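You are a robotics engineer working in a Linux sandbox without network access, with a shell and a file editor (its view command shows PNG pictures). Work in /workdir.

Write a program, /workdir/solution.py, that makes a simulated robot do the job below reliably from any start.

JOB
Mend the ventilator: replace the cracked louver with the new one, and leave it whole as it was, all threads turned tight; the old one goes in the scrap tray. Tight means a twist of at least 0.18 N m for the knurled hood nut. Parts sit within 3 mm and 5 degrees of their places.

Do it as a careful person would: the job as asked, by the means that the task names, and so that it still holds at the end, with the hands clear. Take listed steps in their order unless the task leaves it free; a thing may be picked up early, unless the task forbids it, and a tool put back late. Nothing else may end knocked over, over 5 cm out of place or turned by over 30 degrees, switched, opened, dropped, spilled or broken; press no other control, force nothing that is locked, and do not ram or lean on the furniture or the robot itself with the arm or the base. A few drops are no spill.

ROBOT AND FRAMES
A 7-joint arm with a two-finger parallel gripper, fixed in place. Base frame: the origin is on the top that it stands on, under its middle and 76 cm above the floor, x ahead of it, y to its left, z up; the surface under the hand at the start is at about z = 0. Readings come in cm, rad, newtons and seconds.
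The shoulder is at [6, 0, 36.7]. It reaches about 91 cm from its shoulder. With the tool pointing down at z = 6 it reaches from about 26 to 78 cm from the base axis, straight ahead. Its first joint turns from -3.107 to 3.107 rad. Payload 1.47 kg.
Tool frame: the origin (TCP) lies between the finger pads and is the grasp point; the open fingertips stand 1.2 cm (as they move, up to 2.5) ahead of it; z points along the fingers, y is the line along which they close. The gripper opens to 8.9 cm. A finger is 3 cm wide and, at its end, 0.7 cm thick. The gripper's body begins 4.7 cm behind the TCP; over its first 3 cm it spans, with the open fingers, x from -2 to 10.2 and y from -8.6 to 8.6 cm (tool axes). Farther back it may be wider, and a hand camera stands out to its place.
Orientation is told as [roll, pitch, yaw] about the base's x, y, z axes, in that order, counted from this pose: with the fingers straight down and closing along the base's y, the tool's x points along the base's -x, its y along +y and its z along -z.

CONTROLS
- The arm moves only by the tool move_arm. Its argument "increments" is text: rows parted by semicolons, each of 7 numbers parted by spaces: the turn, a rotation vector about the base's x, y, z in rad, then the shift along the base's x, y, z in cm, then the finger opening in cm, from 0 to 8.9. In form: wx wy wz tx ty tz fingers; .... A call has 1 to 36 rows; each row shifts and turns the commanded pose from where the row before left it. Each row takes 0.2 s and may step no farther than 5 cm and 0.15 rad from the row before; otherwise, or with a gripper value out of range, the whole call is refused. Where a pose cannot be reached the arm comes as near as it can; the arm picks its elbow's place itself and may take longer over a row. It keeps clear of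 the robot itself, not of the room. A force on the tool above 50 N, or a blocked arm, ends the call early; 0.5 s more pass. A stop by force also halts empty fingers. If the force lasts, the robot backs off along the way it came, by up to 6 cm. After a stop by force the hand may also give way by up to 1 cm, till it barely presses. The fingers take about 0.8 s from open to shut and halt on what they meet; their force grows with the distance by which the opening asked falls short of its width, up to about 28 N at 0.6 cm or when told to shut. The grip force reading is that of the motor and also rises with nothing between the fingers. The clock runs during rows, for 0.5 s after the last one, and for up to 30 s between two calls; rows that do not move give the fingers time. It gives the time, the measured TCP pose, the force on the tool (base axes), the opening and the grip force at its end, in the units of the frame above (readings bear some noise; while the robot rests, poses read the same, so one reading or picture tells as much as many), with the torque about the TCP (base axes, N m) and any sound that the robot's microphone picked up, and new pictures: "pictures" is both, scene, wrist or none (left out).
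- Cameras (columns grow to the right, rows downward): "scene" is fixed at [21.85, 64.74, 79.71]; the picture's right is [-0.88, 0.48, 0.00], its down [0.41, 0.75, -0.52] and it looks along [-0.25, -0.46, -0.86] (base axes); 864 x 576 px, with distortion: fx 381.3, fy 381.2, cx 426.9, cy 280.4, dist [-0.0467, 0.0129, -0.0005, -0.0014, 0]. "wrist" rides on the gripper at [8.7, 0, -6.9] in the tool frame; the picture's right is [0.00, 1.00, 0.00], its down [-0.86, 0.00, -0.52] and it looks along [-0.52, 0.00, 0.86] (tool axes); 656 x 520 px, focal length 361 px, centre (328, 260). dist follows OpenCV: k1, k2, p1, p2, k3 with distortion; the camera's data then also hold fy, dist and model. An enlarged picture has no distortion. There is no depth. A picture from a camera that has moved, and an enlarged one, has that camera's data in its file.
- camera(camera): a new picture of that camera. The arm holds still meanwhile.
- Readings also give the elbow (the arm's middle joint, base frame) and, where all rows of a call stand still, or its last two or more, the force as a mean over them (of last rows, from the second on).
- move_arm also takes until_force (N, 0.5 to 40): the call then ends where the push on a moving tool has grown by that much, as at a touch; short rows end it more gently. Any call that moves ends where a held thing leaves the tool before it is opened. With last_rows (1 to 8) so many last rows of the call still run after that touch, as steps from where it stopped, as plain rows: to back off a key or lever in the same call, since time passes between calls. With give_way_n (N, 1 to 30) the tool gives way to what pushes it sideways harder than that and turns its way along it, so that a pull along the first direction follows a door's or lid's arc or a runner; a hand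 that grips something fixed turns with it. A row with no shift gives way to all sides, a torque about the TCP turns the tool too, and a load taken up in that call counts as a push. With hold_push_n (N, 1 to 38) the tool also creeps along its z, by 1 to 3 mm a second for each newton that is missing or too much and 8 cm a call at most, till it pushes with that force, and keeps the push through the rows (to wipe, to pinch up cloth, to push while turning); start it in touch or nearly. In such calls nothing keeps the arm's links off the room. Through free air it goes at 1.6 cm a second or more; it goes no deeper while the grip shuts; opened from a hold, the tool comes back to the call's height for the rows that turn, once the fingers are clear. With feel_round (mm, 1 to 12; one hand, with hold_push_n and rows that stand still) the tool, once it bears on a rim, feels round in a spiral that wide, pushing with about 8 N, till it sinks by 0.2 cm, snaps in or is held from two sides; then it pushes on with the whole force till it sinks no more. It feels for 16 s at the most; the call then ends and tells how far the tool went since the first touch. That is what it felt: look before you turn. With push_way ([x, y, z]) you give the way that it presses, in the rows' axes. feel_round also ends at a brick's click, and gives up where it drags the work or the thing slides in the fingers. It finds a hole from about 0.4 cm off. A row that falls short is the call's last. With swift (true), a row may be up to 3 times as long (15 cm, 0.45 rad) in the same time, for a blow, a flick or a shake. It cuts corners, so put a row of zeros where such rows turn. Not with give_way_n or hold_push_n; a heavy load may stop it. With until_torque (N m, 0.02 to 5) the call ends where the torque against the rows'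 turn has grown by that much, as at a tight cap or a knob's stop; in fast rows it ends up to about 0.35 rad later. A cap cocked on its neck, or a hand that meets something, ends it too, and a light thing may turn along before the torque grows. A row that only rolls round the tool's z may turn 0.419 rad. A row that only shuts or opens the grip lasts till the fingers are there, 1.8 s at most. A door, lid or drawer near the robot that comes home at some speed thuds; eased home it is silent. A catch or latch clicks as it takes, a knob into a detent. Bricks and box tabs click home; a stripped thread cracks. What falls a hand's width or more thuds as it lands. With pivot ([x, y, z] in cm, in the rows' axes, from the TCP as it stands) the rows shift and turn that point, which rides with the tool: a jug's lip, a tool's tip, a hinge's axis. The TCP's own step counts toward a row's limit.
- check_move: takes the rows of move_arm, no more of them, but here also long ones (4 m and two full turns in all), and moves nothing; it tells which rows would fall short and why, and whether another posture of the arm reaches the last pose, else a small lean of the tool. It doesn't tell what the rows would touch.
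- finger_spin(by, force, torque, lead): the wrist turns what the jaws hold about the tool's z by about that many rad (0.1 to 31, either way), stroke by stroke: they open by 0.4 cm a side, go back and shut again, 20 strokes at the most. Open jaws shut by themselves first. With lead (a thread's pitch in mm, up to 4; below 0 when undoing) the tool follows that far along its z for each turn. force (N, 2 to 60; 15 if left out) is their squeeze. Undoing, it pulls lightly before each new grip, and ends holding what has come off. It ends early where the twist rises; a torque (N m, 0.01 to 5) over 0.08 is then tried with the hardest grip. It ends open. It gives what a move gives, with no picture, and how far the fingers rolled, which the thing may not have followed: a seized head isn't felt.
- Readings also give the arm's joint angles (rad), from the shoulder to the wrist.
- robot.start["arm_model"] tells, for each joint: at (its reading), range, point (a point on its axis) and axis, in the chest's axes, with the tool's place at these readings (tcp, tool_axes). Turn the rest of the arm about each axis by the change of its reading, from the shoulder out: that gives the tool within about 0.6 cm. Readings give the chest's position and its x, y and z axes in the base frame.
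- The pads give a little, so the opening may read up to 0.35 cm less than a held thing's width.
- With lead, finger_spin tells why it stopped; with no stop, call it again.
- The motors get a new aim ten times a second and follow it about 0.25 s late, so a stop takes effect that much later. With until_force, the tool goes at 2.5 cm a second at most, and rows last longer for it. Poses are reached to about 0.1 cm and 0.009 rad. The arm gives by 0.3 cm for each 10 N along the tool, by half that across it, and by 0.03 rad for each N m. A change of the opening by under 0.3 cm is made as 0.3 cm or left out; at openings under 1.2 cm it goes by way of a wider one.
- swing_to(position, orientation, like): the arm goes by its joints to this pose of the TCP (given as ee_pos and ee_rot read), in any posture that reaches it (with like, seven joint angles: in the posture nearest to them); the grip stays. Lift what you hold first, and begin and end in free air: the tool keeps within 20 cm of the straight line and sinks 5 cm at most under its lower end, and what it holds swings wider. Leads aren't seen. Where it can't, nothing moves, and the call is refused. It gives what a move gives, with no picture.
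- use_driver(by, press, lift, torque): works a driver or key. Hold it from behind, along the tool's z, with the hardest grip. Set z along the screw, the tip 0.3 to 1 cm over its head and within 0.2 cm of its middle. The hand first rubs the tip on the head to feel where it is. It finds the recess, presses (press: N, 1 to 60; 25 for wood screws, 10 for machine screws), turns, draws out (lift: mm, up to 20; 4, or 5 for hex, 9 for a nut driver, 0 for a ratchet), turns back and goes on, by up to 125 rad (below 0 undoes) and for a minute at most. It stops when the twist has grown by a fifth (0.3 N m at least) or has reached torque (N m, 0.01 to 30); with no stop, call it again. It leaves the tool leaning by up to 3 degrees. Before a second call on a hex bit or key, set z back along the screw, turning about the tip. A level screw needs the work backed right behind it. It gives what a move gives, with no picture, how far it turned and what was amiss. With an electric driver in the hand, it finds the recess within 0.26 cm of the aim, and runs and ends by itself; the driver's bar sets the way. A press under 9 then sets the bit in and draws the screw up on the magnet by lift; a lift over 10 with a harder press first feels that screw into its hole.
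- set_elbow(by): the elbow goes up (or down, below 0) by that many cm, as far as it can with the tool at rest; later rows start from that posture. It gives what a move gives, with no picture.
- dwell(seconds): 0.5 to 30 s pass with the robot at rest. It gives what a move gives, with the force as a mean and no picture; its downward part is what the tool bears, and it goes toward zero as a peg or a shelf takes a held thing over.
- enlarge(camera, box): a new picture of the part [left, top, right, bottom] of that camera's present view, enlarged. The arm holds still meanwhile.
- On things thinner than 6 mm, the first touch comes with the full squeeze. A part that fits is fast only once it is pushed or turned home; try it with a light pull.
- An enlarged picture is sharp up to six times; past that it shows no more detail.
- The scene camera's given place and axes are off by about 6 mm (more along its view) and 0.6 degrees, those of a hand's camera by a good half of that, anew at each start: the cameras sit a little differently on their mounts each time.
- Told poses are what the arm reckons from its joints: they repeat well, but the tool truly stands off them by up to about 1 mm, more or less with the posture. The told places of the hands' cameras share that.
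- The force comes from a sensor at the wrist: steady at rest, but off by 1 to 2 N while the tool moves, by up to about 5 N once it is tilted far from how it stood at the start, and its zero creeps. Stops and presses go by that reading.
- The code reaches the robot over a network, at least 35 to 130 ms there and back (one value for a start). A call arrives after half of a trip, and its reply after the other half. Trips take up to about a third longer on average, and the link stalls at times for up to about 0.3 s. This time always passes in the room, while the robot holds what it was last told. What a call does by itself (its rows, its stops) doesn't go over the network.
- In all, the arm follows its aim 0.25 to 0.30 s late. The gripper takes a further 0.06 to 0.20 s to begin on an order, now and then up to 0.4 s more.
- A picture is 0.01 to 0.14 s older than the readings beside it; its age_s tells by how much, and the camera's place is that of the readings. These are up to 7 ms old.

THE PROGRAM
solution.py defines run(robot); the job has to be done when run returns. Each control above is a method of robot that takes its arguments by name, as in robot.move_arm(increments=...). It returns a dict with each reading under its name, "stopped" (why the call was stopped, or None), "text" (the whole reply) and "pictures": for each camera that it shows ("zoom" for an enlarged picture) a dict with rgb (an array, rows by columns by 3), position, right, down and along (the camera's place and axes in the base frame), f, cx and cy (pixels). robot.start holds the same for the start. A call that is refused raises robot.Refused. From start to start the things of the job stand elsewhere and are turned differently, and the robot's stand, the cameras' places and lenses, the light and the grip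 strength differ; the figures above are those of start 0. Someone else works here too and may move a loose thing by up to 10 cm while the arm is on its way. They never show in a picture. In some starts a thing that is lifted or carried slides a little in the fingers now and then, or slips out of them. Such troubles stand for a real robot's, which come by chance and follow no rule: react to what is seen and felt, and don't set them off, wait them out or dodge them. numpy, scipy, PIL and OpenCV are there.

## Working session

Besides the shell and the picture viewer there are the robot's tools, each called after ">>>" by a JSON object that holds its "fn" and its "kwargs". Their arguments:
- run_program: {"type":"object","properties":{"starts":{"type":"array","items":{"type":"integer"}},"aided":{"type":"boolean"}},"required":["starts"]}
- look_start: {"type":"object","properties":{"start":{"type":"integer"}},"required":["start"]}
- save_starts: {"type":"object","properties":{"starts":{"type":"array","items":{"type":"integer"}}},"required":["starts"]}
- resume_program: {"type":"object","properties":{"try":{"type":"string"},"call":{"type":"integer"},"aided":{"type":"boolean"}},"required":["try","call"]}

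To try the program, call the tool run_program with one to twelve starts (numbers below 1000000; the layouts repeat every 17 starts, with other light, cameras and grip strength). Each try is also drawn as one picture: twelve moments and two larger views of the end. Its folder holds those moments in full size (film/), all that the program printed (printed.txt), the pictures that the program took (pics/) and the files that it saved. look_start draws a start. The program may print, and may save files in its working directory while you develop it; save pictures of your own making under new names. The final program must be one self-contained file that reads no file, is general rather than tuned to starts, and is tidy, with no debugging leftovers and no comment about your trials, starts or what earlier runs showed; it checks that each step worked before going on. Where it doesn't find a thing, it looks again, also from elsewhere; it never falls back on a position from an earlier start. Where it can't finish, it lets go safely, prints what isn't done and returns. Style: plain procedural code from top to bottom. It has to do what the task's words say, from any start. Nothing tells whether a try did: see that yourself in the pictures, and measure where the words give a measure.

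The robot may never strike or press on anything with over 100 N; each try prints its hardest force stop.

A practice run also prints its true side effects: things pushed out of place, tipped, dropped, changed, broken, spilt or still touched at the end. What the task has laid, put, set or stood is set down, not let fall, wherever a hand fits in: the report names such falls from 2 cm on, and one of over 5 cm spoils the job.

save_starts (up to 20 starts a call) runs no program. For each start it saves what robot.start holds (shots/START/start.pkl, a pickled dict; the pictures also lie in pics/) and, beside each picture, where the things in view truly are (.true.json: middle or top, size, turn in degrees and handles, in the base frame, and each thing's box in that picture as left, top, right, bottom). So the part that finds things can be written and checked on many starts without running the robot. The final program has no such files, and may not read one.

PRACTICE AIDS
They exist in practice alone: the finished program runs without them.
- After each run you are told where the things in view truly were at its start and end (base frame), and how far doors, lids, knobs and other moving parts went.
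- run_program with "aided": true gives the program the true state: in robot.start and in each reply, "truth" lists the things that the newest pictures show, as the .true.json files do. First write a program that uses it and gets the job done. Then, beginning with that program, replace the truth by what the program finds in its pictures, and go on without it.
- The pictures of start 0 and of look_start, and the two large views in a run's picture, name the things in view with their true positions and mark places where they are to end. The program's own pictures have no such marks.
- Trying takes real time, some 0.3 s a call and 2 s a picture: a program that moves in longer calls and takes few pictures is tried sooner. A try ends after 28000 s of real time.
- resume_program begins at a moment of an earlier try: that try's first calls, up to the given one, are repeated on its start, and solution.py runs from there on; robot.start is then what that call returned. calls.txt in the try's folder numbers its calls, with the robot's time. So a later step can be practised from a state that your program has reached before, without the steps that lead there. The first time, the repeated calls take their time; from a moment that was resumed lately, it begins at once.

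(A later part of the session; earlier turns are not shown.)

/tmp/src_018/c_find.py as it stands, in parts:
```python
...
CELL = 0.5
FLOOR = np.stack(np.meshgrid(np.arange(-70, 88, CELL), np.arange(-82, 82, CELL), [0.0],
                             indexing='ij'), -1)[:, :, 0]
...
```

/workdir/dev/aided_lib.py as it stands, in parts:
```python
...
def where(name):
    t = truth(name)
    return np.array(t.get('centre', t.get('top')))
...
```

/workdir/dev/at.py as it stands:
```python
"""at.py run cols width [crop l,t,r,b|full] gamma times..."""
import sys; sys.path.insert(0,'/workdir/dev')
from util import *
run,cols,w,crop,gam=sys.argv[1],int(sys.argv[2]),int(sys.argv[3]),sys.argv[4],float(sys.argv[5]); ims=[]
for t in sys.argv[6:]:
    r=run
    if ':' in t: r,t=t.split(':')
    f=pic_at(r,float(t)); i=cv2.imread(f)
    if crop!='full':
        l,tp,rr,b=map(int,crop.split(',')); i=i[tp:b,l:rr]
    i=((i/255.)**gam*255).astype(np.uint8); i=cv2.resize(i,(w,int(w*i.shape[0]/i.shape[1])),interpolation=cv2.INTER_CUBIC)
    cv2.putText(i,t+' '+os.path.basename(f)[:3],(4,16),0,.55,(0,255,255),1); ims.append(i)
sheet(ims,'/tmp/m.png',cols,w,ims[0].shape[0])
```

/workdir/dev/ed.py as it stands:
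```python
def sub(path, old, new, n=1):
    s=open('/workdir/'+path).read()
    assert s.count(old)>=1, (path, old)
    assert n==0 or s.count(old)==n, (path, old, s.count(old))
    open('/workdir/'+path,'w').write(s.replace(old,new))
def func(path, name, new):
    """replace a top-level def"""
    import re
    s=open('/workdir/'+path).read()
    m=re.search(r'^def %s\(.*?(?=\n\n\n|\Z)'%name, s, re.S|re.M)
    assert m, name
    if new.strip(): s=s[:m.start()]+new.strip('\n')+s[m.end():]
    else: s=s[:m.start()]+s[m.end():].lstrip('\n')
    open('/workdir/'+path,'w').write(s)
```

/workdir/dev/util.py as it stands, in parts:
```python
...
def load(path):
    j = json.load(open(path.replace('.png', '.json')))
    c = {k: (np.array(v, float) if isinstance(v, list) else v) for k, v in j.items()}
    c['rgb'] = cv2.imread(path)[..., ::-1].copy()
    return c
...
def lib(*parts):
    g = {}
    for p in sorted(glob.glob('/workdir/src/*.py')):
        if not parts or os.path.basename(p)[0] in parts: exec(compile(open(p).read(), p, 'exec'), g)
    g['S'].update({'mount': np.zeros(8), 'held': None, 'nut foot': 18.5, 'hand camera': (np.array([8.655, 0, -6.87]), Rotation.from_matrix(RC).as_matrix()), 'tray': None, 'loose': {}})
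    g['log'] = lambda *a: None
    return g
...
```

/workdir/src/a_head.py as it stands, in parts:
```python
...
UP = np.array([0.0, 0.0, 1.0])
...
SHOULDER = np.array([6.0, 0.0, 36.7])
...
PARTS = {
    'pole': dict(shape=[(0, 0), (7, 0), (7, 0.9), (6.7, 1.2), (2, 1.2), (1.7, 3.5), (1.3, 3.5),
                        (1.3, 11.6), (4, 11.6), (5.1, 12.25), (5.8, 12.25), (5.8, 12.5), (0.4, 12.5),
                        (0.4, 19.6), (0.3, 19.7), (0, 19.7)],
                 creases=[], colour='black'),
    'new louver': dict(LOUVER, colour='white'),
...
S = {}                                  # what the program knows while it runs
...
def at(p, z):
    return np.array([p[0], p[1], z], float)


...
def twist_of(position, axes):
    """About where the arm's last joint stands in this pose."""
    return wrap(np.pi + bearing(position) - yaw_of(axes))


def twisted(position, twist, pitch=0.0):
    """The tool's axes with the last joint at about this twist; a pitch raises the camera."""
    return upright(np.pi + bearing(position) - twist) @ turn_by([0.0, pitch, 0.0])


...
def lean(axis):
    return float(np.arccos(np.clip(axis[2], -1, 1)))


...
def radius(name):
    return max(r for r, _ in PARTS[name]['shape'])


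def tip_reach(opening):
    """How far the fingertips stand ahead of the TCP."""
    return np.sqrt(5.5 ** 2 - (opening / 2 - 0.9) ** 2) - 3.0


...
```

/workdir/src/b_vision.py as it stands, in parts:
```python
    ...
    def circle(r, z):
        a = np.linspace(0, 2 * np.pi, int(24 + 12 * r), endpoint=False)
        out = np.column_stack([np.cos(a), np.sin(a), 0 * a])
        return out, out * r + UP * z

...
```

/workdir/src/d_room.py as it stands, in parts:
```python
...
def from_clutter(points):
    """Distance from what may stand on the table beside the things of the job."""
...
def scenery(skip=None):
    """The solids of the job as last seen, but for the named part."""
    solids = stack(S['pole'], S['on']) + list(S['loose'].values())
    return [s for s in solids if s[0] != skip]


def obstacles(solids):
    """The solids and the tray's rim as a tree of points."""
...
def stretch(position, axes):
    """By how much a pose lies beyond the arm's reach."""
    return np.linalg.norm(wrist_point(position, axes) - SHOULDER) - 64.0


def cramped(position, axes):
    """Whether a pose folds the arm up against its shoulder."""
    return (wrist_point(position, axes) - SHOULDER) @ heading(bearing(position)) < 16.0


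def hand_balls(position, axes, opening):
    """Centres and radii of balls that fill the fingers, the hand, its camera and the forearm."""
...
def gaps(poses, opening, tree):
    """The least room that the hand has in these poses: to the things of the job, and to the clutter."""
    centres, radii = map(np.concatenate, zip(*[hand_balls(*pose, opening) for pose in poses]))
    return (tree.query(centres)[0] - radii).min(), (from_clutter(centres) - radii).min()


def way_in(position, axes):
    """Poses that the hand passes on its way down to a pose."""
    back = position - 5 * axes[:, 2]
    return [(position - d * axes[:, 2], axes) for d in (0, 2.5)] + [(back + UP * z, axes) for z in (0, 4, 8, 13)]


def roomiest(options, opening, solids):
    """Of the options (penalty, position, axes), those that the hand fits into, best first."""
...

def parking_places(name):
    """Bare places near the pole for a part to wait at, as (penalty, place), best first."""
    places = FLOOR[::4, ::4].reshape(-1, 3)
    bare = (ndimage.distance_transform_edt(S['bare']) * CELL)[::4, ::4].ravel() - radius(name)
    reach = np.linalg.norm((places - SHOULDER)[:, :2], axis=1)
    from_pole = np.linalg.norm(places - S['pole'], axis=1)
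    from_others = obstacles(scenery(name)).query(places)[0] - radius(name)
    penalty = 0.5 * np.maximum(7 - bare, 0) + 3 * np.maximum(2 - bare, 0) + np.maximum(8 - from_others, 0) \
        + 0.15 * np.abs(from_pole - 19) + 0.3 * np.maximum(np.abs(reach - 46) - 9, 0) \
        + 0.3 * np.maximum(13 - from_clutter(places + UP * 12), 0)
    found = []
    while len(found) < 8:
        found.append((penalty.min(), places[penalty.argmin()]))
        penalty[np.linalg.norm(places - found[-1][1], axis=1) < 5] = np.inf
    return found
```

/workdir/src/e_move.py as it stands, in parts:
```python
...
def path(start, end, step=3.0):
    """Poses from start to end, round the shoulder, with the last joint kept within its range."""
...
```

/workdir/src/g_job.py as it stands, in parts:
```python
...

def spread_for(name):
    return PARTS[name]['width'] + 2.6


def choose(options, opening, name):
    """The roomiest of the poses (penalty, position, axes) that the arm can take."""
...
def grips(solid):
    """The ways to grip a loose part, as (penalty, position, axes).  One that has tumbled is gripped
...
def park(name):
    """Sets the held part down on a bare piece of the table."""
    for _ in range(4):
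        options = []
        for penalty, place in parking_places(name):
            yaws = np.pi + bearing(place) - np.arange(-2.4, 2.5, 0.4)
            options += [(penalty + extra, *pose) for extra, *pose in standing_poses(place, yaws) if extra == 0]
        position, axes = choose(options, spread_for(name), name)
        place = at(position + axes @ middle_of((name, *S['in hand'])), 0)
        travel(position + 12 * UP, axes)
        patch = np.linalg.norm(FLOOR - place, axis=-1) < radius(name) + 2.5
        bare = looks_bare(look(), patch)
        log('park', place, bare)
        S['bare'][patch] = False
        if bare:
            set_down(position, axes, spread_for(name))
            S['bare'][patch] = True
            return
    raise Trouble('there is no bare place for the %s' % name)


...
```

```bash
cd /workdir && python3 dev/at.py 035_start129 3 560 full 1.0 238 245 253 263 265 273 && cp /tmp/m.png /tmp/m129.png; grep -v "bore\|free " runs/035_start125/log.txt | cut -c1-200 | sed -n '24,80p'; python3 dev/at.py 035_start125 3 560 full 0.8 212 219 223 && cp /tmp/m.png /tmp/m125.png
```

```text
212 spots [[0.90 57.00 45.50 0.00] [0.66 53.00 29.00 0.00] [0.64 43.00 25.50 0.00] [0.53 46.50 32.50 0.00] [0.58 34.00 70.00 0.00] [0.50 45.00 0.50 0.00]]
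223 tumbled nut [[0.49 56.60 45.80 1.70 -0.65 0.76 0.00] [0.39 56.50 45.80 1.70 0.79 -0.61 0.00] [0.38 56.60 45.90 1.70 0.53 -0.85 0.00] [0.37 56.50 45.90 1.70 -0.87 0.49 0.00] [0.31 56.40 46.20 1.70 
235 tumbled nut [[0.28 52.80 30.30 2.90 -0.74 -0.67 0.00] [0.27 52.70 30.30 2.90 -0.73 -0.68 0.00] [0.18 52.30 30.60 2.90 0.04 -0.71 0.71] [0.15 52.90 30.10 2.90 -0.71 -0.04 0.71] [0.14 52.60 30.40 2.
252 pole [48.16 26.16 -0.04 0.05] 0.85
252 on rod nut 0.30 -0.98 18.21
252 on rod nut 0.25 -0.95 18.08
252 on rod nut 0.30 -0.96 17.86
252 spots [[0.87 56.50 45.50 0.00] [0.55 43.00 29.00 0.00] [0.54 53.50 28.50 0.00] [0.69 37.50 3.50 0.00] [0.53 48.50 20.00 0.00] [0.47 44.50 21.00 0.00] [0.27 54.00 27.50 12.50]]
265 tumbled nut [[0.02 41.50 32.50 1.70 -0.61 -0.36 0.71] [0.00 42.30 31.80 0.90 0.00 0.00 -1.00] [0.00 42.30 32.50 1.40 0.00 0.00 1.00] [0.00 42.80 32.90 1.70 -0.71 0.03 0.71] [0.00 41.70 32.10 1.70 
275 tumbled nut [[0.16 39.10 4.60 1.70 -0.62 0.35 0.71] [0.09 39.50 5.20 1.70 -0.44 0.90 0.00] [0.05 39.50 5.80 0.90 0.00 0.00 -1.00] [0.00 40.40 6.40 1.40 0.00 0.00 1.00] [0.00 37.20 6.40 1.70 0.70 -
293 spots [[0.89 56.50 45.00 0.00] [0.65 53.00 28.50 0.00] [0.65 43.50 23.50 0.00] [0.46 45.00 31.50 0.00] [0.52 25.50 62.00 0.00] [0.47 37.50 73.50 0.00] [0.20 45.50 28.50 12.50]]
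304 tumbled nut [[0.37 42.30 26.10 2.90 -1.00 -0.10 0.00] [0.37 42.90 28.20 2.90 0.95 -0.33 0.00] [0.29 43.60 29.30 2.90 0.61 -0.35 0.71] [0.28 43.00 27.90 2.60 0.00 0.00 1.00] [0.28 42.90 27.50 2.90 
321 tumbled nut [[0.31 44.60 30.90 1.70 0.56 -0.83 0.00] [0.23 44.50 30.70 1.70 0.03 -0.71 0.71] [0.21 44.80 30.90 1.70 0.02 -1.00 0.00] [0.19 44.40 30.70 1.40 0.00 0.00 1.00] [0.19 44.20 30.50 1.70 0
338 spots [[0.81 56.50 46.50 0.00] [0.65 43.50 23.50 0.00] [0.62 52.50 29.00 0.00] [0.54 32.50 33.00 0.00] [0.49 38.50 12.00 0.00] [0.50 39.00 5.00 0.00] [0.17 49.00 23.00 12.50]]
351 tumbled nut []
364 tumbled nut [[0.00 34.90 7.20 1.40 0.00 0.00 1.00] [0.00 34.90 6.90 1.70 -0.63 0.31 0.71] [0.00 35.40 8.30 1.70 0.55 -0.45 0.71] [0.00 34.90 7.10 1.70 0.71 -0.01 0.71] [0.00 35.20 7.60 1.70 -0.71 
382 spots [[0.92 56.50 45.00 0.00] [0.65 45.50 31.00 0.00] [0.67 45.00 21.50 0.00] [0.56 42.00 27.00 0.00] [0.61 25.00 61.00 0.00] [0.73 39.00 3.50 0.00] [0.29 44.50 26.50 12.50]]
395 tumbled nut [[0.42 42.30 25.50 2.90 -0.99 -0.16 0.00] [0.39 42.60 27.40 2.90 0.98 -0.18 0.00] [0.38 42.40 27.90 2.90 -0.97 0.26 0.00] [0.37 42.40 27.00 2.90 0.94 -0.34 0.00] [0.26 42.80 27.10 2.60
411 tumbled nut [[0.17 40.10 30.00 1.70 -0.01 1.00 0.00] [0.17 40.30 29.80 1.70 0.01 0.71 0.71] [0.13 40.00 29.80 1.70 -0.53 0.85 0.00] [0.07 41.20 29.30 1.70 0.61 -0.35 0.71] [0.04 40.10 30.50 1.70 -
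428 spots [[0.77 31.50 33.00 0.00] [0.65 42.50 25.50 0.00] [0.64 51.00 21.50 0.00] [0.56 46.00 20.50 0.00] [0.55 36.00 70.50 0.00] [0.64 38.50 6.00 0.00] [0.22 46.50 23.00 12.50]]
441 tumbled nut [[0.27 51.30 21.10 2.90 -0.41 0.91 0.00] [0.27 52.40 21.90 2.90 -0.67 0.75 0.00] [0.24 49.90 20.50 2.90 -0.27 0.96 0.00] [0.19 52.00 22.30 2.60 0.00 0.00 1.00] [0.17 52.40 22.10 2.90 -
455 tumbled nut [[0.20 35.40 72.00 1.70 -0.85 0.52 0.00] [0.19 35.30 71.60 1.70 0.70 -0.71 0.00] [0.16 35.60 72.20 1.70 -0.89 0.45 0.00] [0.15 35.90 72.20 1.70 -0.62 0.78 0.00] [0.13 35.00 71.70 1.70 
472 spots [[0.91 56.50 45.50 0.00] [0.69 52.50 30.00 0.00] [0.62 49.00 32.00 0.00] [0.62 43.00 28.00 0.00] [0.56 52.50 23.50 0.00] [0.55 34.50 1.00 0.00] [0.23 51.50 31.00 12.50]]
486 tumbled nut [[0.05 51.20 34.70 1.70 0.03 -1.00 0.00] [0.05 51.20 34.90 1.70 -0.56 -0.43 0.71] [0.03 51.30 34.80 1.70 -0.36 -0.61 0.71] [0.03 51.20 34.80 1.70 -0.44 0.56 0.71] [0.03 51.30 34.80 1.7
497 tumbled nut [[0.26 52.50 22.00 2.90 -0.66 0.75 0.00] [0.25 51.70 21.30 2.90 -0.50 0.86 0.00] [0.18 50.20 20.80 2.90 0.17 0.69 0.71] [0.17 52.60 22.30 2.90 -0.70 0.07 0.71] [0.16 52.50 22.00 2.90 -
514 spots [[0.95 56.50 46.50 0.00] [0.71 54.00 27.00 0.00] [0.57 48.00 31.50 0.00] [0.59 52.00 30.50 0.00] [0.64 46.00 21.00 0.00] [0.68 39.50 13.00 0.00] [0.26 54.00 27.50 12.50]]
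526 tumbled nut [[0.27 54.30 25.30 2.90 -0.99 0.15 0.00] [0.26 54.30 25.30 2.90 -0.98 0.18 0.00] [0.19 53.90 24.40 2.90 -0.33 0.63 0.71] [0.16 53.90 24.20 2.90 0.99 -0.15 0.00] [0.15 54.30 25.20 2.90 
544 spots [[0.89 56.50 45.50 0.00] [0.67 53.00 29.00 0.00] [0.64 42.50 25.50 0.00] [0.59 33.50 69.50 0.00] [0.54 44.50 22.00 0.00] [0.61 45.00 0.50 0.00]]
555 tumbled nut [[0.56 56.60 45.80 1.70 -0.64 0.77 0.00] [0.54 56.60 45.80 1.70 -0.66 0.75 0.00] [0.43 56.50 45.80 1.70 0.79 -0.61 0.00] [0.41 56.50 45.80 1.40 0.00 0.00 1.00] [0.41 56.60 45.80 1.70 0
555 TROUBLE there is no room for the hand at the nut [56.48 45.47 10.97] 8.88 
558 TROUBLE there is no room for the hand at the nut [56.47 45.45 14.94] 8.88 
559 TROUBLE there is no room for the hand at the nut [56.45 45.49 19.03] 8.88 
561 TROUBLE there is no room for the hand at the nut [56.49 45.46 22.97] 8.88 
563 TROUBLE there is no room for the hand at the nut [56.47 45.45 27.04] 8.88 
564 TROUBLE there is no room for the hand at the nut [56.40 45.50 30.99] 8.88 
566 TROUBLE there is no room for the hand at the nut [56.49 45.51 34.97] 8.88 
568 TROUBLE there is no room for the hand at the nut [56.31 45.41 36.46] 8.88 out of reach
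568 TROUBLE there is no room for the hand at the nut [56.25 45.37 36.67] 8.88 out of reachTraceback (most recent call last):
  File "/workdir/dev/at.py", line 8, in <module>
    f=pic_at(r,float(t)); i=cv2.imread(f)
  File "/workdir/dev/util.py", line 59, in pic_at
    return look_at(run, t)['file']
           ~~~~~~~^^^^^^^^
  File "/workdir/dev/util.py", line 57, in look_at
    return min(looks(run), key=lambda l: abs(l['t'] - t))
               ~~~~~^^^^^
  File "/workdir/dev/util.py", line 53, in looks
    while np.linalg.norm(p - J[k]['position']) > 0.6: k += 1
                             ~^^^
IndexError: list index out of range
```

View /tmp/m129.png

```text
The path /tmp/m129.png does not exist. Please provide a valid path.
```

View /tmp/m125.png

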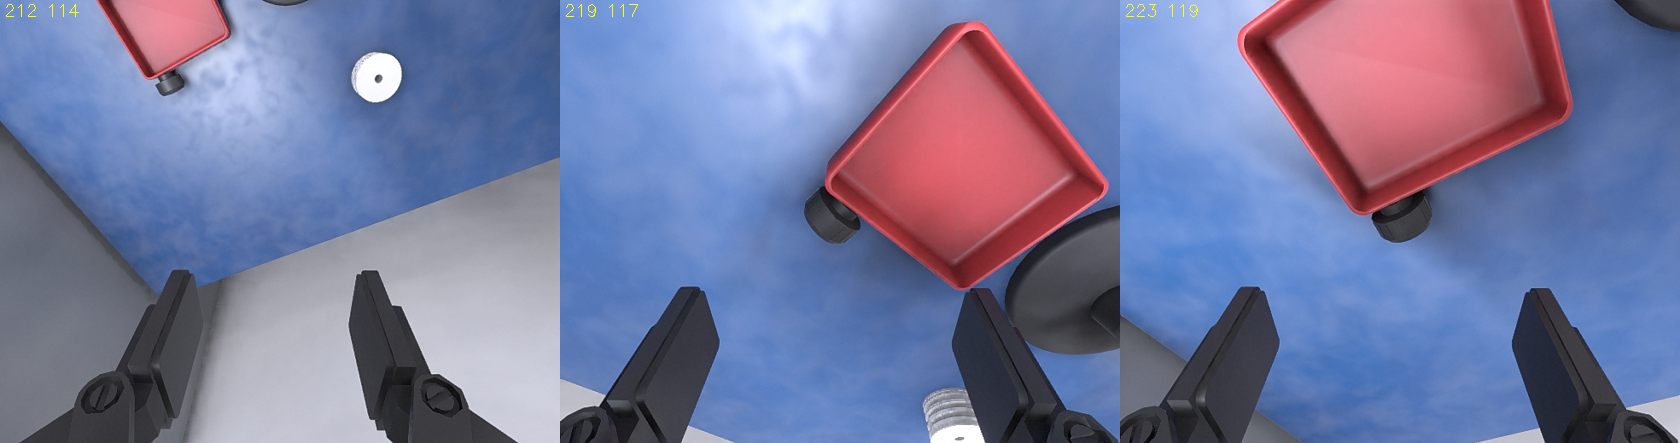

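```bash
cd /workdir && ls runs/035_start129/pics/*.png | wc -l; python3 - <<'EOF'
import sys; sys.path.insert(0,'/workdir/dev')
from ed import *
sub('dev/util.py', "        while np.linalg.norm(p - J[k]['position']) > 0.6: k += 1\n        l['file'] = fs[k]; k += 1\n    return L", "        while k < len(J) and np.linalg.norm(p - J[k]['position']) > 0.6: k += 1\n        if k >= len(J): break\n        l['file'] = fs[k]; k += 1\n    return [l for l in L if 'file' in l]")
EOF
python3 dev/at.py 035_start129 3 560 full 1.0 238 245 253 263 265 273 && cp /tmp/m.png /tmp/m129.png; grep -h "held new louver\|held cracked\|held hood" runs/03[25]_*/log.txt | awk '{print $(NF-2), $(NF-5)}' | sort | uniq -c | sort -k2 | head -60
```

```text
223
      2 [-0.00 [-0.00
      2 [-0.00 [-0.01
      4 [-0.00 [-0.02
      1 [-0.00 [-0.03
      2 [-0.00 [-0.06
      3 [-0.00 [0.00
      5 [-0.00 [0.01
      3 [-0.00 [0.02
      5 [-0.00 [0.03
      4 [-0.00 [0.04
      1 [-0.00 [0.05
      4 [-0.00 [0.06
      3 [-0.00 [0.08
      3 [-0.00 [0.09
      2 [-0.00 [0.11
      1 [-0.01 [-0.00
      1 [-0.02 [0.02
      1 [-0.03 [0.01
      2 [-0.03 [0.03
      2 [-0.15 [0.26
      1 [-0.15 [0.33
      1 [-0.15 [0.38
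      2 [-0.15 [0.40
      1 [-0.28 [0.61
      1 [-0.29 [0.48
      1 [-0.29 [0.51
      1 [-0.29 [0.52
      2 [-0.29 [0.53
      1 [-0.29 [0.57
      1 [-0.29 [0.58
      1 [-0.29 [0.59
      1 [-0.29 [0.60
      3 [-0.29 [0.61
      1 [-0.29 [0.62
      1 [-0.29 [0.64
      1 [-0.29 [1.19
      1 [-0.30 [0.48
      2 [-0.30 [0.50
      1 [-0.30 [0.52
      2 [-0.30 [0.53
      3 [-0.30 [0.55
      2 [-0.30 [0.56
      5 [-0.30 [0.57
      3 [-0.30 [0.58
      2 [-0.30 [0.59
      6 [-0.30 [0.61
      4 [-0.30 [0.62
      3 [-0.30 [0.63
      1 [-0.30 [0.64
      1 [-0.30 [0.66
      1 [-0.30 [0.68
      1 [-0.44 [0.83
      4 [0.00 [-0.00
      4 [0.00 [-0.01
      3 [0.00 [-0.02
      1 [0.00 [-0.05
      1 [0.00 [-0.06
      2 [0.00 [-0.07
      1 [0.00 [-0.12
      3 [0.00 [0.00
```

View /tmp/m129.png

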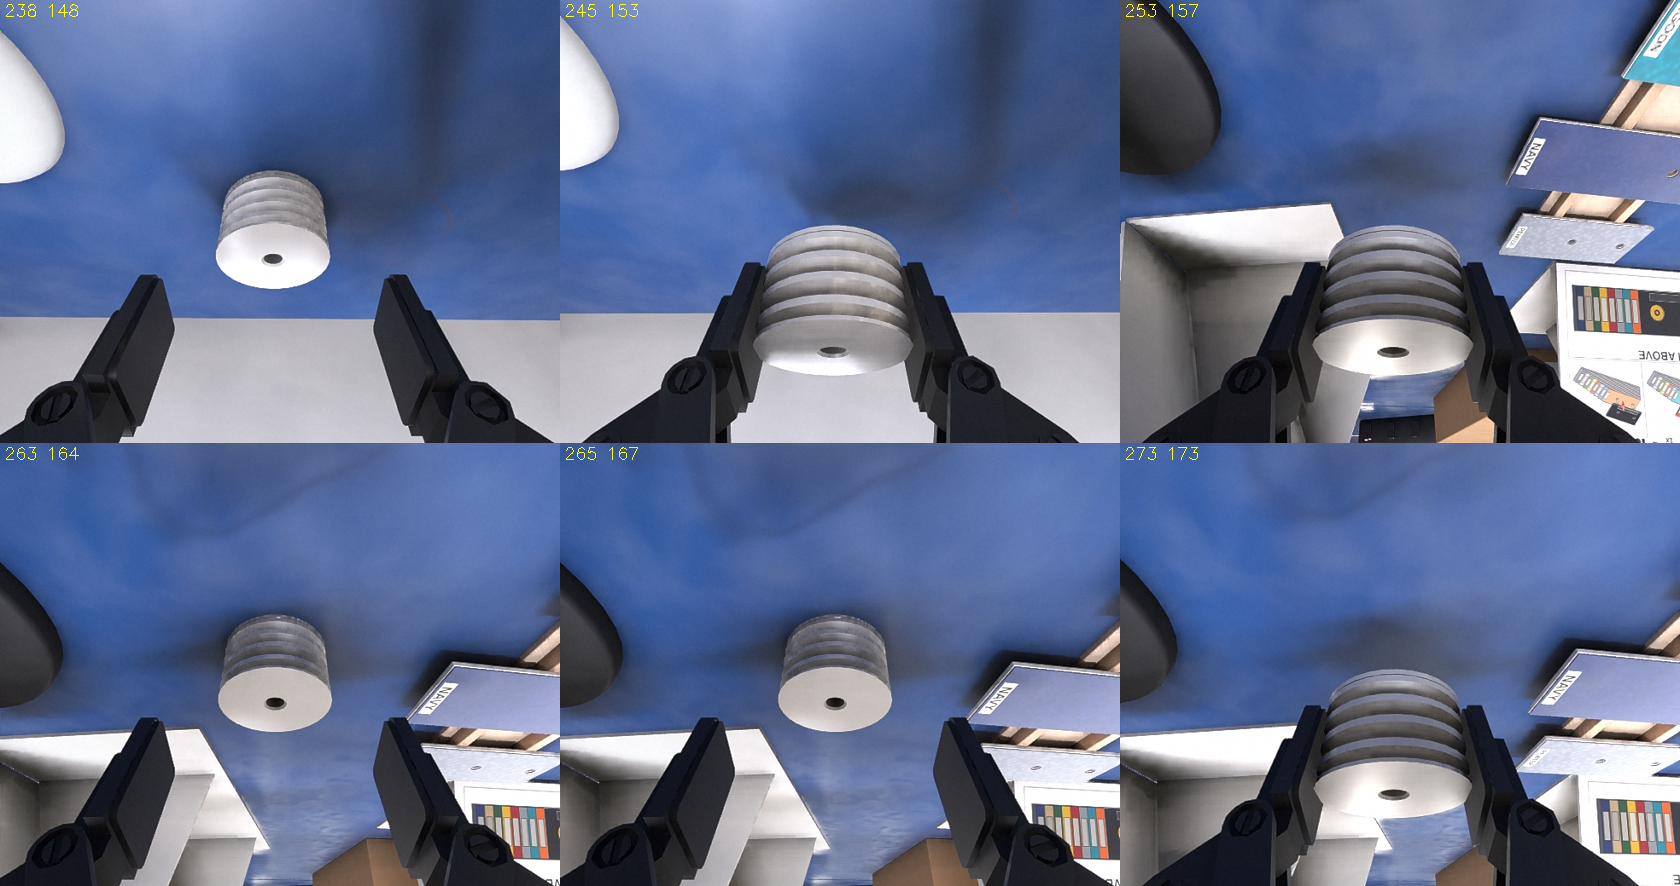

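```bash
cd /workdir && ls runs/035_start129/ck* | head -8; cat > dev/t_choose.py <<'EOF'
import sys; sys.path.insert(0,'/workdir/dev')
from util import *
import pickle,gzip
np.set_printoptions(suppress=True,precision=2,linewidth=200)
g=lib(); S=g['S']; globals().update({k:v for k,v in g.items() if not k.startswith('__')})
run,t,name=sys.argv[1],int(sys.argv[2]),sys.argv[3]
S.update(pickle.load(gzip.open(f'/workdir/runs/{run}/ck_{t:04d}.pkl'))); S['clutter']=None
print(S['loose'],S['pole'],S['tray'])
tree=obstacles(scenery(name))
for m,p,a in roomiest(grips(S['loose'][name]),spread_for(name),scenery(name))[:5]:
    print('%.2f'%m,p,a[:,2],'twist %.2f'%twist_of(p,a),np.array(gaps(way_in(p,a),spread_for(name),tree)))
for pen,p,a in grips(S['loose'][name]):
    if abs(a[2,2])>0.999:
        c,r=map(np.concatenate,zip(*[hand_balls(*x,spread_for(name)) for x in way_in(p,a)]))
        d=from_clutter(c)-r
        print('twist %.2f'%twist_of(p,a),'%.1f'%pen,np.array(gaps(way_in(p,a),spread_for(name),tree)),c[d.argmin()],cramped(p,a),'%.1f'%stretch(p,a))
from_clutter(np.zeros((1,3)))
taken=S['clutter']<=0
top=np.where(taken.any(2),taken.shape[2]-taken[:,:,::-1].argmax(2),0)
im=cv2.applyColorMap((top*15).astype(np.uint8),cv2.COLORMAP_JET); im=cv2.resize(im,None,fx=6,fy=6,interpolation=cv2.INTER_NEAREST)
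def px(p): return int((p[1]+90)/1.5*6+3),int((p[0]+75)/1.5*6+3)
for n,s in list(S['loose'].items())+[('pole',(0,S['pole'])),('base',(0,SHOULDER))]: cv2.circle(im,px(s[1]),8,(255,255,255),2); cv2.putText(im,n,px(s[1]),0,.5,(255,255,255))
cv2.imwrite('/tmp/m.png',im)
EOF
python3 dev/t_choose.py 035_start129 232 'new louver'
```

```text
runs/035_start129/ck_0029.pkl
runs/035_start129/ck_0170.pkl
runs/035_start129/ck_0198.pkl
runs/035_start129/ck_0232.pkl
runs/035_start129/ck_0354.pkl
runs/035_start129/ck_0471.pkl
runs/035_start129/ck_0590.pkl
runs/035_start129/ck_0704.pkl
{'new louver': ('new louver', array([48.73, 10.59,  0.  ]), array([0., 0., 1.])), 'nut': ('nut', array([44.02, -2.01,  0.  ]), array([0., 0., 1.])), 'hood': ('hood', array([62.02,  4.07,  0.  ]), array([0., 0., 1.])), 'cracked louver': ('cracked louver', array([ 68.45, -13.9 ,   0.4 ]), array([0., 0., 1.]))} [ 52.37 -17.67   0.  ] (array([ 68.5 , -13.94,   0.  ]), np.float64(3.1114285714285717))
2.46 [48.73 10.22  2.89] [-0.    0.3  -0.96] twist 1.79 [4.1  2.11]
1.97 [48.74 10.05  2.93] [-0.01  0.43 -0.9 ] twist 1.79 [2.79 3.46]
1.67 [48.84 10.06  2.93] [-0.09  0.43 -0.9 ] twist 1.59 [4.52 2.31]
1.00 [48.66 10.23  2.89] [ 0.05  0.29 -0.96] twist 1.99 [3.29 0.94]
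0.96 [48.63 10.06  2.93] [ 0.08  0.43 -0.9 ] twist 1.99 [1.67 2.46]
twist -2.40 0.0 [ 6.1  -3.26] [41.35  8.76 27.65] False -26.5
twist -2.20 0.0 [ 6.45 -3.26] [41.35  8.76 27.65] False -26.5
twist -2.00 0.0 [ 7.01 -3.26] [41.35  8.76 27.65] False -26.5
twist -1.80 0.0 [ 6.9  -3.26] [41.35  8.76 27.65] False -26.5
twist -1.60 0.0 [ 6.3  -3.26] [41.35  8.76 27.65] False -26.5
twist -1.40 0.0 [ 5.84 -3.26] [41.35  8.76 27.65] False -26.5
twist -1.20 0.0 [ 5.65 -3.26] [41.35  8.76 27.65] False -26.5
twist -1.00 0.0 [ 5.65 -3.26] [41.35  8.76 27.65] False -26.5
twist -0.80 0.0 [ 5.7  -3.26] [41.35  8.76 27.65] False -26.5
twist -0.60 0.0 [ 5.61 -3.26] [41.35  8.76 27.65] False -26.5
twist -0.40 0.0 [ 5.76 -3.26] [41.35  8.76 27.65] False -26.5
twist -0.20 0.0 [ 6.14 -3.26] [41.35  8.76 27.65] False -26.5
twist 0.00 0.0 [ 6.71 -3.26] [41.35  8.76 27.65] False -26.5
twist 0.20 0.0 [ 6.61 -3.26] [41.35  8.76 27.65] False -26.5
twist 0.40 0.0 [ 6.2  -3.26] [41.35  8.76 27.65] False -26.5
twist 0.60 0.0 [ 6.04 -3.26] [41.35  8.76 27.65] False -26.5
twist 0.80 0.0 [ 6.17 -3.26] [41.35  8.76 27.65] False -26.5
twist 1.00 0.0 [ 6.61 -3.26] [41.35  8.76 27.65] False -26.5
twist 1.20 0.0 [ 7.15 -3.26] [41.35  8.76 27.65] False -26.5
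twist 1.40 0.0 [ 6.71 -3.26] [41.35  8.76 27.65] False -26.5
twist 1.60 0.0 [ 6.15 -3.26] [41.35  8.76 27.65] False -26.5
twist 1.80 0.0 [ 5.76 -3.26] [41.35  8.76 27.65] False -26.5
twist 2.00 0.0 [ 5.62 -3.26] [41.35  8.76 27.65] False -26.5
twist 2.20 0.0 [ 5.7  -3.26] [41.35  8.76 27.65] False -26.5
twist 2.40 0.0 [ 5.66 -3.26] [41.35  8.76 27.65] False -26.5
```

View /tmp/m.png

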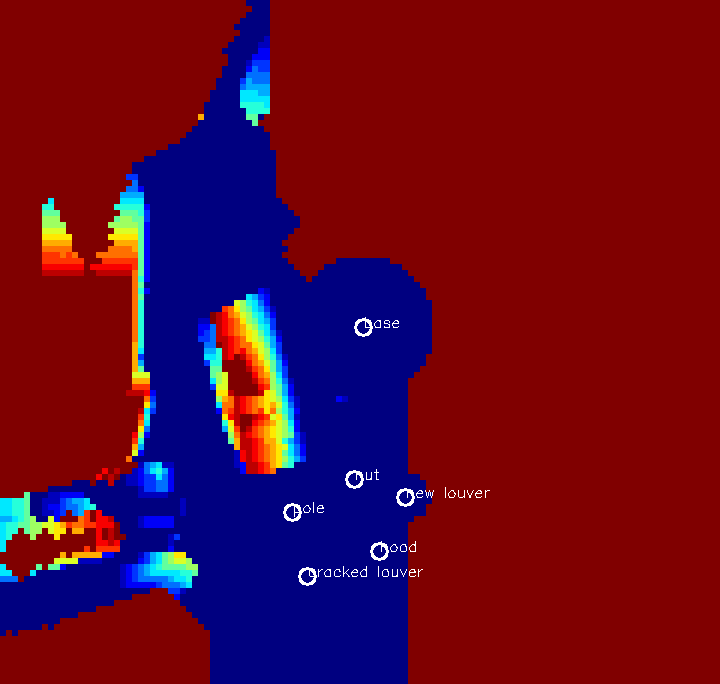

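```bash
cd /workdir && cp -r src /tmp/src_035 && cat > /tmp/e3.py <<'EOF'
import sys; sys.path.insert(0,'/workdir/dev')
from ed import *
func('src/d_room.py', 'parking_places', '''
def parking_places(name):
    """Bare places near the pole for a part to wait at, as (penalty, place).  An upright hand must
    have room to take it from there."""
    places = FLOOR[::4, ::4].reshape(-1, 3)
    bare = (ndimage.distance_transform_edt(S['bare']) * CELL)[::4, ::4].ravel() - radius(name)
    reach = np.linalg.norm((places - SHOULDER)[:, :2], axis=1)
    from_pole = np.linalg.norm(places - S['pole'], axis=1)
    from_others = obstacles(scenery(name)).query(places)[0] - radius(name)
    penalty = 0.5 * np.maximum(7 - bare, 0) + 3 * np.maximum(2 - bare, 0) + np.maximum(8 - from_others, 0) \\
        + 0.15 * np.abs(from_pole - 19) + 0.3 * np.maximum(np.abs(reach - 46) - 9, 0) \\
        + 0.3 * np.maximum(13 - from_clutter(places + UP * 12), 0)
    found = []
    for _ in range(12):
        place = places[penalty.argmin()]
        options = [(penalty.min(), at(place, PARTS[name]['grip']), twisted(place, t)) for t in np.arange(-2, 2.5)]
        found += [(-merit, place) for merit, *_ in roomiest(options, spread_for(name), scenery(name))[:1]]
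        penalty[np.linalg.norm(places - place, axis=1) < 5] = np.inf
    return found
''')
func('src/g_job.py', 'spread_for', '')
sub('src/a_head.py', '''def tip_reach(opening):''', '''def spread_for(name):
    return PARTS[name]['width'] + 2.6


def tip_reach(opening):''')
EOF
python3 /tmp/e3.py; head -12 src/g_job.py; cat > dev/t_park.py <<'EOF'
import sys; sys.path.insert(0,'/workdir/dev')
from util import *
import pickle,gzip,time
np.set_printoptions(suppress=True,precision=1,linewidth=200)
g=lib(); S=g['S']; globals().update({k:v for k,v in g.items() if not k.startswith('__')})
for run in sys.argv[1:]:
    cks=sorted(glob.glob(f'/workdir/runs/{run}/ck_*.pkl'))
    for ck,name in zip(cks,['nut','hood',None,'new louver']):
        if not name: continue
        S.update(pickle.load(gzip.open(ck))); S['clutter']=None
        t=time.time(); f=sorted(parking_places(name),key=lambda x:x[0]); t=time.time()-t
        pen,p=f[0]; b=roomiest(grips((name,p,UP)),spread_for(name),scenery(name))[0]
        print(run,name,len(f),[('%.1f'%a,*p[:2].tolist()) for a,p in f[:3]],'regrip lean %.2f'%lean(-b[2][:,2]),'%.1fs'%t, 'first lean %.2f'%lean(-roomiest(grips(S['loose'][name]),spread_for(name),scenery(name))[0][2][:,2]) if name=='new louver' else '')
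EOF
python3 dev/t_park.py $(cd runs; ls -d 035_* 032_*)
```

```text
# ---------------------------------------------------------------- taking and putting

def choose(options, opening, name):
    """The roomiest of the poses (penalty, position, axes) that the arm can take."""
    for _, position, axes in roomiest(options, opening, scenery(name))[:12]:
        if lean(-axes[:, 2]) < 0.2 or in_reach(position, axes):
            return position, axes
    raise Trouble('there is no room for the hand at the %s' % name)


def in_reach(position, axes):
    poses = [S['aim']] + path(S['aim'], (at(position, 30), axes), 12) + [(position, axes)]
032_start118 nut 12 [('-7.6', 34.0, 38.0), ('-7.6', 38.0, 44.0), ('-6.9', 28.0, 36.0)] regrip lean 0.00 0.4s 
032_start118 hood 12 [('-5.6', 20.0, 42.0), ('-5.3', 32.0, 52.0), ('-5.0', 26.0, 50.0)] regrip lean 0.00 0.3s 
032_start118 new louver 12 [('-5.6', 36.0, 50.0), ('-4.6', 40.0, 46.0), ('-4.4', 42.0, 52.0)] regrip lean 0.00 0.3s first lean 0.00
032_start119 nut 12 [('-7.6', 36.0, 24.0), ('-5.8', 30.0, 24.0), ('-5.7', 24.0, 32.0)] regrip lean 0.00 0.3s 
032_start119 hood 12 [('-5.2', 20.0, 34.0), ('-5.1', 20.0, 40.0), ('-5.0', 24.0, 46.0)] regrip lean 0.00 0.3s 
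032_start119 new louver 12 [('-5.5', 40.0, 48.0), ('-5.3', 32.0, 48.0), ('-4.6', 40.0, 42.0)] regrip lean 0.00 0.3s first lean 0.00
032_start120 nut 12 [('-6.7', 30.0, -52.0), ('-5.8', 36.0, -52.0), ('-5.8', 22.0, -56.0)] regrip lean 0.00 0.4s 
032_start120 hood 12 [('-3.2', 18.0, -60.0), ('-3.1', 42.0, -52.0), ('-2.7', 12.0, -60.0)] regrip lean 0.00 0.3s 
032_start120 new louver 12 [('-5.3', 44.0, -50.0), ('-4.8', 50.0, -42.0), ('-3.8', 42.0, -56.0)] regrip lean 0.00 0.4s first lean 0.15
032_start121 nut 12 [('-7.6', 34.0, 28.0), ('-7.6', 36.0, 34.0), ('-7.2', 34.0, 22.0)] regrip lean 0.00 0.3s 
032_start121 hood 12 [('-6.6', 32.0, 42.0), ('-6.0', 26.0, 40.0), ('-6.0', 34.0, 48.0)] regrip lean 0.00 0.3s 
032_start121 new louver 11 [('-4.0', 18.0, 36.0), ('-3.5', 22.0, 32.0), ('-3.5', 16.0, 42.0)] regrip lean 0.00 0.3s first lean 0.00
032_start122 nut 12 [('-7.6', 58.0, 12.0), ('-6.7', 60.0, 18.0), ('-6.1', 60.0, 6.0)] regrip lean 0.00 0.4s 
032_start122 hood 12 [('-4.5', 44.0, 46.0), ('-3.7', 50.0, 48.0), ('-2.6', 28.0, 34.0)] regrip lean 0.00 0.3s 
032_start122 new louver 12 [('-4.3', 36.0, 10.0), ('-3.6', 68.0, 20.0), ('-2.9', 28.0, 30.0)] regrip lean 0.00 0.3s first lean 0.30
032_start123 nut 12 [('-6.4', 40.0, 30.0), ('-6.0', 42.0, 36.0), ('-5.9', 34.0, 24.0)] regrip lean 0.00 0.3s 
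032_start123 hood 12 [('-4.6', 34.0, 8.0), ('-3.9', 40.0, 44.0), ('-3.7', 30.0, 20.0)] regrip lean 0.00 0.3s 
032_start123 new louver 12 [('-4.8', 42.0, 42.0), ('-3.7', 32.0, 22.0), ('-3.6', 70.0, 20.0)] regrip lean 0.00 0.3s first lean 0.00
032_start124 nut 12 [('-6.5', 36.0, 16.0), ('-5.2', 60.0, 32.0), ('-5.1', 40.0, 50.0)] regrip lean 0.00 0.3s 
032_start124 hood 12 [('-4.4', 62.0, 34.0), ('-3.3', 66.0, 30.0), ('-2.9', 68.0, 18.0)] regrip lean 0.00 0.3s 
032_start124 new louver 12 [('-4.5', 42.0, 52.0), ('-3.8', 66.0, 18.0), ('-3.0', 66.0, 12.0)] regrip lean 0.00 0.3s first lean 0.00
032_start3 nut 12 [('-7.6', 36.0, 42.0), ('-7.6', 28.0, 34.0), ('-7.5', 32.0, 38.0)] regrip lean 0.00 0.4s 
032_start3 hood 12 [('-7.6', 38.0, 44.0), ('-6.5', 62.0, 14.0), ('-6.1', 44.0, 46.0)] regrip lean 0.00 0.3s 
032_start3 new louver 12 [('-6.6', 62.0, 16.0), ('-6.5', 58.0, 12.0), ('-4.3', 64.0, 10.0)] regrip lean 0.00 0.3s first lean 0.00
035_start122 nut 12 [('-7.6', 58.0, 12.0), ('-6.6', 62.0, 16.0), ('-6.0', 60.0, 6.0)] regrip lean 0.00 0.3s 
035_start122 hood 12 [('-4.5', 44.0, 46.0), ('-3.7', 50.0, 48.0), ('-2.6', 28.0, 34.0)] regrip lean 0.00 0.3s 
035_start122 new louver 12 [('-4.4', 36.0, 10.0), ('-3.4', 68.0, 18.0), ('-2.9', 28.0, 30.0)] regrip lean 0.00 0.3s first lean 0.30
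035_start125 nut 12 [('-7.1', 42.0, 44.0), ('-5.5', 30.0, 24.0), ('-5.0', 46.0, 48.0)] regrip lean 0.00 0.3s 
035_start125 hood 12 [('-5.3', 42.0, 48.0), ('-3.9', 30.0, 22.0), ('-3.5', 66.0, 18.0)] regrip lean 0.00 0.3s 
035_start125 new louver 12 [('-7.0', 42.0, 44.0), ('-6.5', 30.0, 24.0), ('-5.3', 38.0, 48.0)] regrip lean 0.00 0.3s first lean 0.00
035_start126 nut 12 [('-7.4', 48.0, -24.0), ('-6.9', 40.0, -18.0), ('-5.5', 38.0, -12.0)] regrip lean 0.00 0.3s 
035_start126 hood 12 [('-4.7', 38.0, -16.0), ('-2.4', 36.0, -2.0), ('-2.2', 34.0, -20.0)] regrip lean 0.00 0.3s 
035_start126 new louver 12 [('-3.9', 48.0, -36.0), ('-3.2', 72.0, -2.0), ('-3.0', 38.0, 0.0)] regrip lean 0.00 0.4s first lean 0.00
035_start127 nut 12 [('-3.5', -4.0, 62.0), ('-2.3', -6.0, 44.0), ('0.4', -8.0, 52.0)] regrip lean 0.00 0.3s 
035_start127 hood 11 [('-2.6', -4.0, 66.0), ('1.4', 32.0, 60.0), ('2.3', 36.0, 54.0)] regrip lean 0.00 0.3s 
035_start127 new louver 12 [('-4.2', 28.0, 56.0), ('-1.8', 34.0, 54.0), ('-0.3', 30.0, 62.0)] regrip lean 0.00 0.3s first lean 0.00
035_start128 nut 12 [('-7.5', 36.0, 40.0), ('-6.6', 36.0, 46.0), ('-4.6', 30.0, 46.0)] regrip lean 0.00 0.3s 
035_start128 hood 12 [('-2.4', 40.0, 54.0), ('-2.1', 28.0, 16.0), ('-1.3', 28.0, 10.0)] regrip lean 0.00 0.3s 
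035_start128 new louver 12 [('-3.6', 30.0, 16.0), ('-3.4', 28.0, 28.0), ('-3.2', 28.0, 22.0)] regrip lean 0.00 0.3s first lean 0.00
035_start129 nut 12 [('-7.5', 58.0, 0.0), ('-7.5', 44.0, -2.0), ('-6.4', 50.0, -2.0)] regrip lean 0.00 0.3s 
035_start129 hood 12 [('-4.4', 62.0, 4.0), ('-4.1', 58.0, 0.0), ('-2.5', 68.0, 4.0)] regrip lean 0.00 0.3s 
035_start129 new louver 12 [('-2.9', 66.0, -30.0), ('-2.0', 52.0, -2.0), ('-1.8', 58.0, -34.0)] regrip lean 0.00 0.3s first lean 0.30
035_start130 nut 12 [('-7.6', 40.0, 30.0), ('-6.7', 40.0, 36.0), ('-6.5', 34.0, 32.0)] regrip lean 0.00 0.3s 
035_start130 hood 12 [('-4.2', 42.0, 44.0), ('-3.2', 48.0, 46.0), ('-2.5', 36.0, 12.0)] regrip lean 0.00 0.3s 
035_start130 new louver 12 [('-5.2', 36.0, 14.0), ('-4.4', 38.0, 20.0), ('-1.5', 30.0, 14.0)] regrip lean 0.00 0.3s first lean 0.15
035_start131 nut 12 [('-7.6', 36.0, 36.0), ('-6.9', 36.0, 42.0), ('-6.5', 30.0, 40.0)] regrip lean 0.00 0.3s 
035_start131 hood 12 [('-5.6', 24.0, 44.0), ('-5.6', 28.0, 48.0), ('-5.1', 34.0, 50.0)] regrip lean 0.00 0.3s 
035_start131 new louver 12 [('-4.8', 38.0, 48.0), ('-3.4', 42.0, 52.0), ('-3.3', 36.0, 54.0)] regrip lean 0.00 0.3s first lean 0.45
035_start132 nut 12 [('-7.5', 36.0, 44.0), ('-6.2', 40.0, 48.0), ('-5.4', 32.0, 48.0)] regrip lean 0.00 0.3s 
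035_start132 hood 12 [('-2.7', 60.0, 16.0), ('-1.9', 44.0, 56.0), ('-1.7', 32.0, 14.0)] regrip lean 0.00 0.2s 
035_start132 new louver 12 [('-3.2', 44.0, 54.0), ('-3.0', 32.0, 14.0), ('-2.1', 30.0, 34.0)] regrip lean 0.00 0.3s first lean 0.00
035_start133 nut 12 [('-7.0', 26.0, 36.0), ('-6.6', 28.0, 42.0), ('-6.4', 32.0, 46.0)] regrip lean 0.00 0.3s 
035_start133 hood 12 [('-6.0', 60.0, 22.0), ('-5.4', 32.0, 48.0), ('-4.6', 36.0, 52.0)] regrip lean 0.00 0.3s 
035_start133 new louver 12 [('-6.0', 32.0, 48.0), ('-4.9', 38.0, 52.0), ('-4.3', 44.0, 54.0)] regrip lean 0.00 0.3s first lean 0.00
035_start134 nut 12 [('-6.5', 32.0, 48.0), ('-5.7', 38.0, 50.0), ('-4.8', 44.0, 52.0)] regrip lean 0.00 0.3s 
035_start134 hood 11 [('-3.0', 44.0, 56.0), ('-2.7', 64.0, 26.0), ('-0.7', 68.0, 30.0)] regrip lean 0.00 0.3s 
035_start134 new louver 12 [('-2.8', 14.0, 42.0), ('-2.6', 18.0, 48.0), ('-2.5', 60.0, 26.0)] regrip lean 0.00 0.3s first lean 0.00
035_start135 nut 12 [('-7.6', 34.0, 38.0), ('-7.6', 38.0, 44.0), ('-6.9', 32.0, 44.0)] regrip lean 0.00 0.3s 
035_start135 hood 12 [('-5.3', 26.0, 50.0), ('-5.3', 32.0, 52.0), ('-5.3', 20.0, 42.0)] regrip lean 0.00 0.3s 
035_start135 new louver 12 [('-5.6', 38.0, 50.0), ('-5.2', 32.0, 52.0), ('-4.1', 42.0, 46.0)] regrip lean 0.00 0.3s first lean 0.00
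```

```bash
cd /workdir && i=0; for r in 035_start122 035_start131 035_start130 032_start120; do t=$(ls runs/$r/ck_* | sed -n 4p | sed 's/.*ck_0*//;s/.pkl//'); echo $r $t; python3 dev/t_choose.py $r $t 'new louver' | sed -n '2,3p;7p;13p;19p;25p;31p'; cp /tmp/m.png /tmp/c$i.png; i=$((i+1)); done; python3 - <<'EOF'
import cv2,numpy as np
ims=[cv2.imread(f'/tmp/c{i}.png')[200:] for i in range(4)]
cv2.imwrite('/tmp/m.png',np.vstack([np.hstack(ims[:2]),np.hstack(ims[2:])]))
EOF
```

```text
035_start122 236
3.02 [26.17 17.67  2.89] [-0.29  0.02 -0.96] twist 0.79 [2.98 3.15]
2.99 [26.16 17.6   2.89] [-0.28  0.08 -0.96] twist 0.99 [5.05 3.15]
twist -2.40 0.0 [ 9.67 -2.26] [20.13 12.64 27.65] False -43.0
twist -1.20 0.0 [ 6.73 -2.26] [20.13 12.64 27.65] False -43.0
twist 0.00 0.0 [ 5.12 -2.26] [20.13 12.64 27.65] False -43.0
twist 1.20 0.0 [ 8.22 -2.26] [20.13 12.64 27.65] False -43.0
twist 2.40 0.0 [ 7.61 -2.26] [20.13 12.64 27.65] False -43.0
035_start131 235
2.91 [28.48 21.85  2.93] [-0.4  -0.16 -0.9 ] twist 0.39 [2.17 5.72]
2.86 [28.43 21.95  2.93] [-0.36 -0.24 -0.9 ] twist 0.20 [4.33 5.52]
twist -2.40 0.0 [ 9.76 -4.05] [22.56 16.32 27.65] False -39.0
twist -1.20 0.0 [ 7.95 -4.05] [22.56 16.32 27.65] False -39.0
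twist 0.00 0.0 [ 8.18 -4.05] [22.56 16.32 27.65] False -39.0
twist 1.20 0.0 [ 6.09 -4.05] [22.56 16.32 27.65] False -39.0
twist 2.40 0.0 [ 7.33 -4.05] [22.56 16.32 27.65] False -39.0
035_start130 245
4.05 [27.11 21.97  2.94] [-0.15 -0.03 -0.99] twist 0.60 [6.49 3.55]
4.03 [27.1  22.01  2.94] [-0.14 -0.06 -0.99] twist 0.40 [5.86 3.47]
twist -2.40 0.0 [10.73 -0.67] [18.75 21.38 19.35] False -39.5
twist -1.20 0.0 [7.85 0.05] [21.68 16.43 27.65] False -39.5
twist 0.00 0.0 [7.84 0.05] [21.68 16.43 27.65] False -39.5
twist 1.20 0.0 [9.12 0.05] [21.68 16.43 27.65] False -39.5
twist 2.40 0.0 [8.9  0.05] [21.68 16.43 27.65] False -39.5
032_start120 234
3.90 [ 56.75 -50.7    2.94] [ 0.15 -0.01 -0.99] twist 2.40 [7.78 4.58]
3.76 [ 56.81 -50.57   2.94] [ 0.11 -0.11 -0.99] twist 0.00 [8.05 2.28]
twist -2.40 0.0 [5.91 0.37] [ 61.57 -51.29   3.61] False 0.9
twist -1.20 0.0 [5.91 2.51] [ 59.71 -54.24   1.86] False 0.9
twist 0.00 0.0 [5.91 2.24] [ 60.79 -48.4    1.86] False 0.9
twist 1.20 0.0 [5.91 0.38] [ 61.37 -51.44   1.86] False 0.9
twist 2.40 0.0 [5.91 4.48] [ 56.94 -50.7   15.45] False 0.9
```

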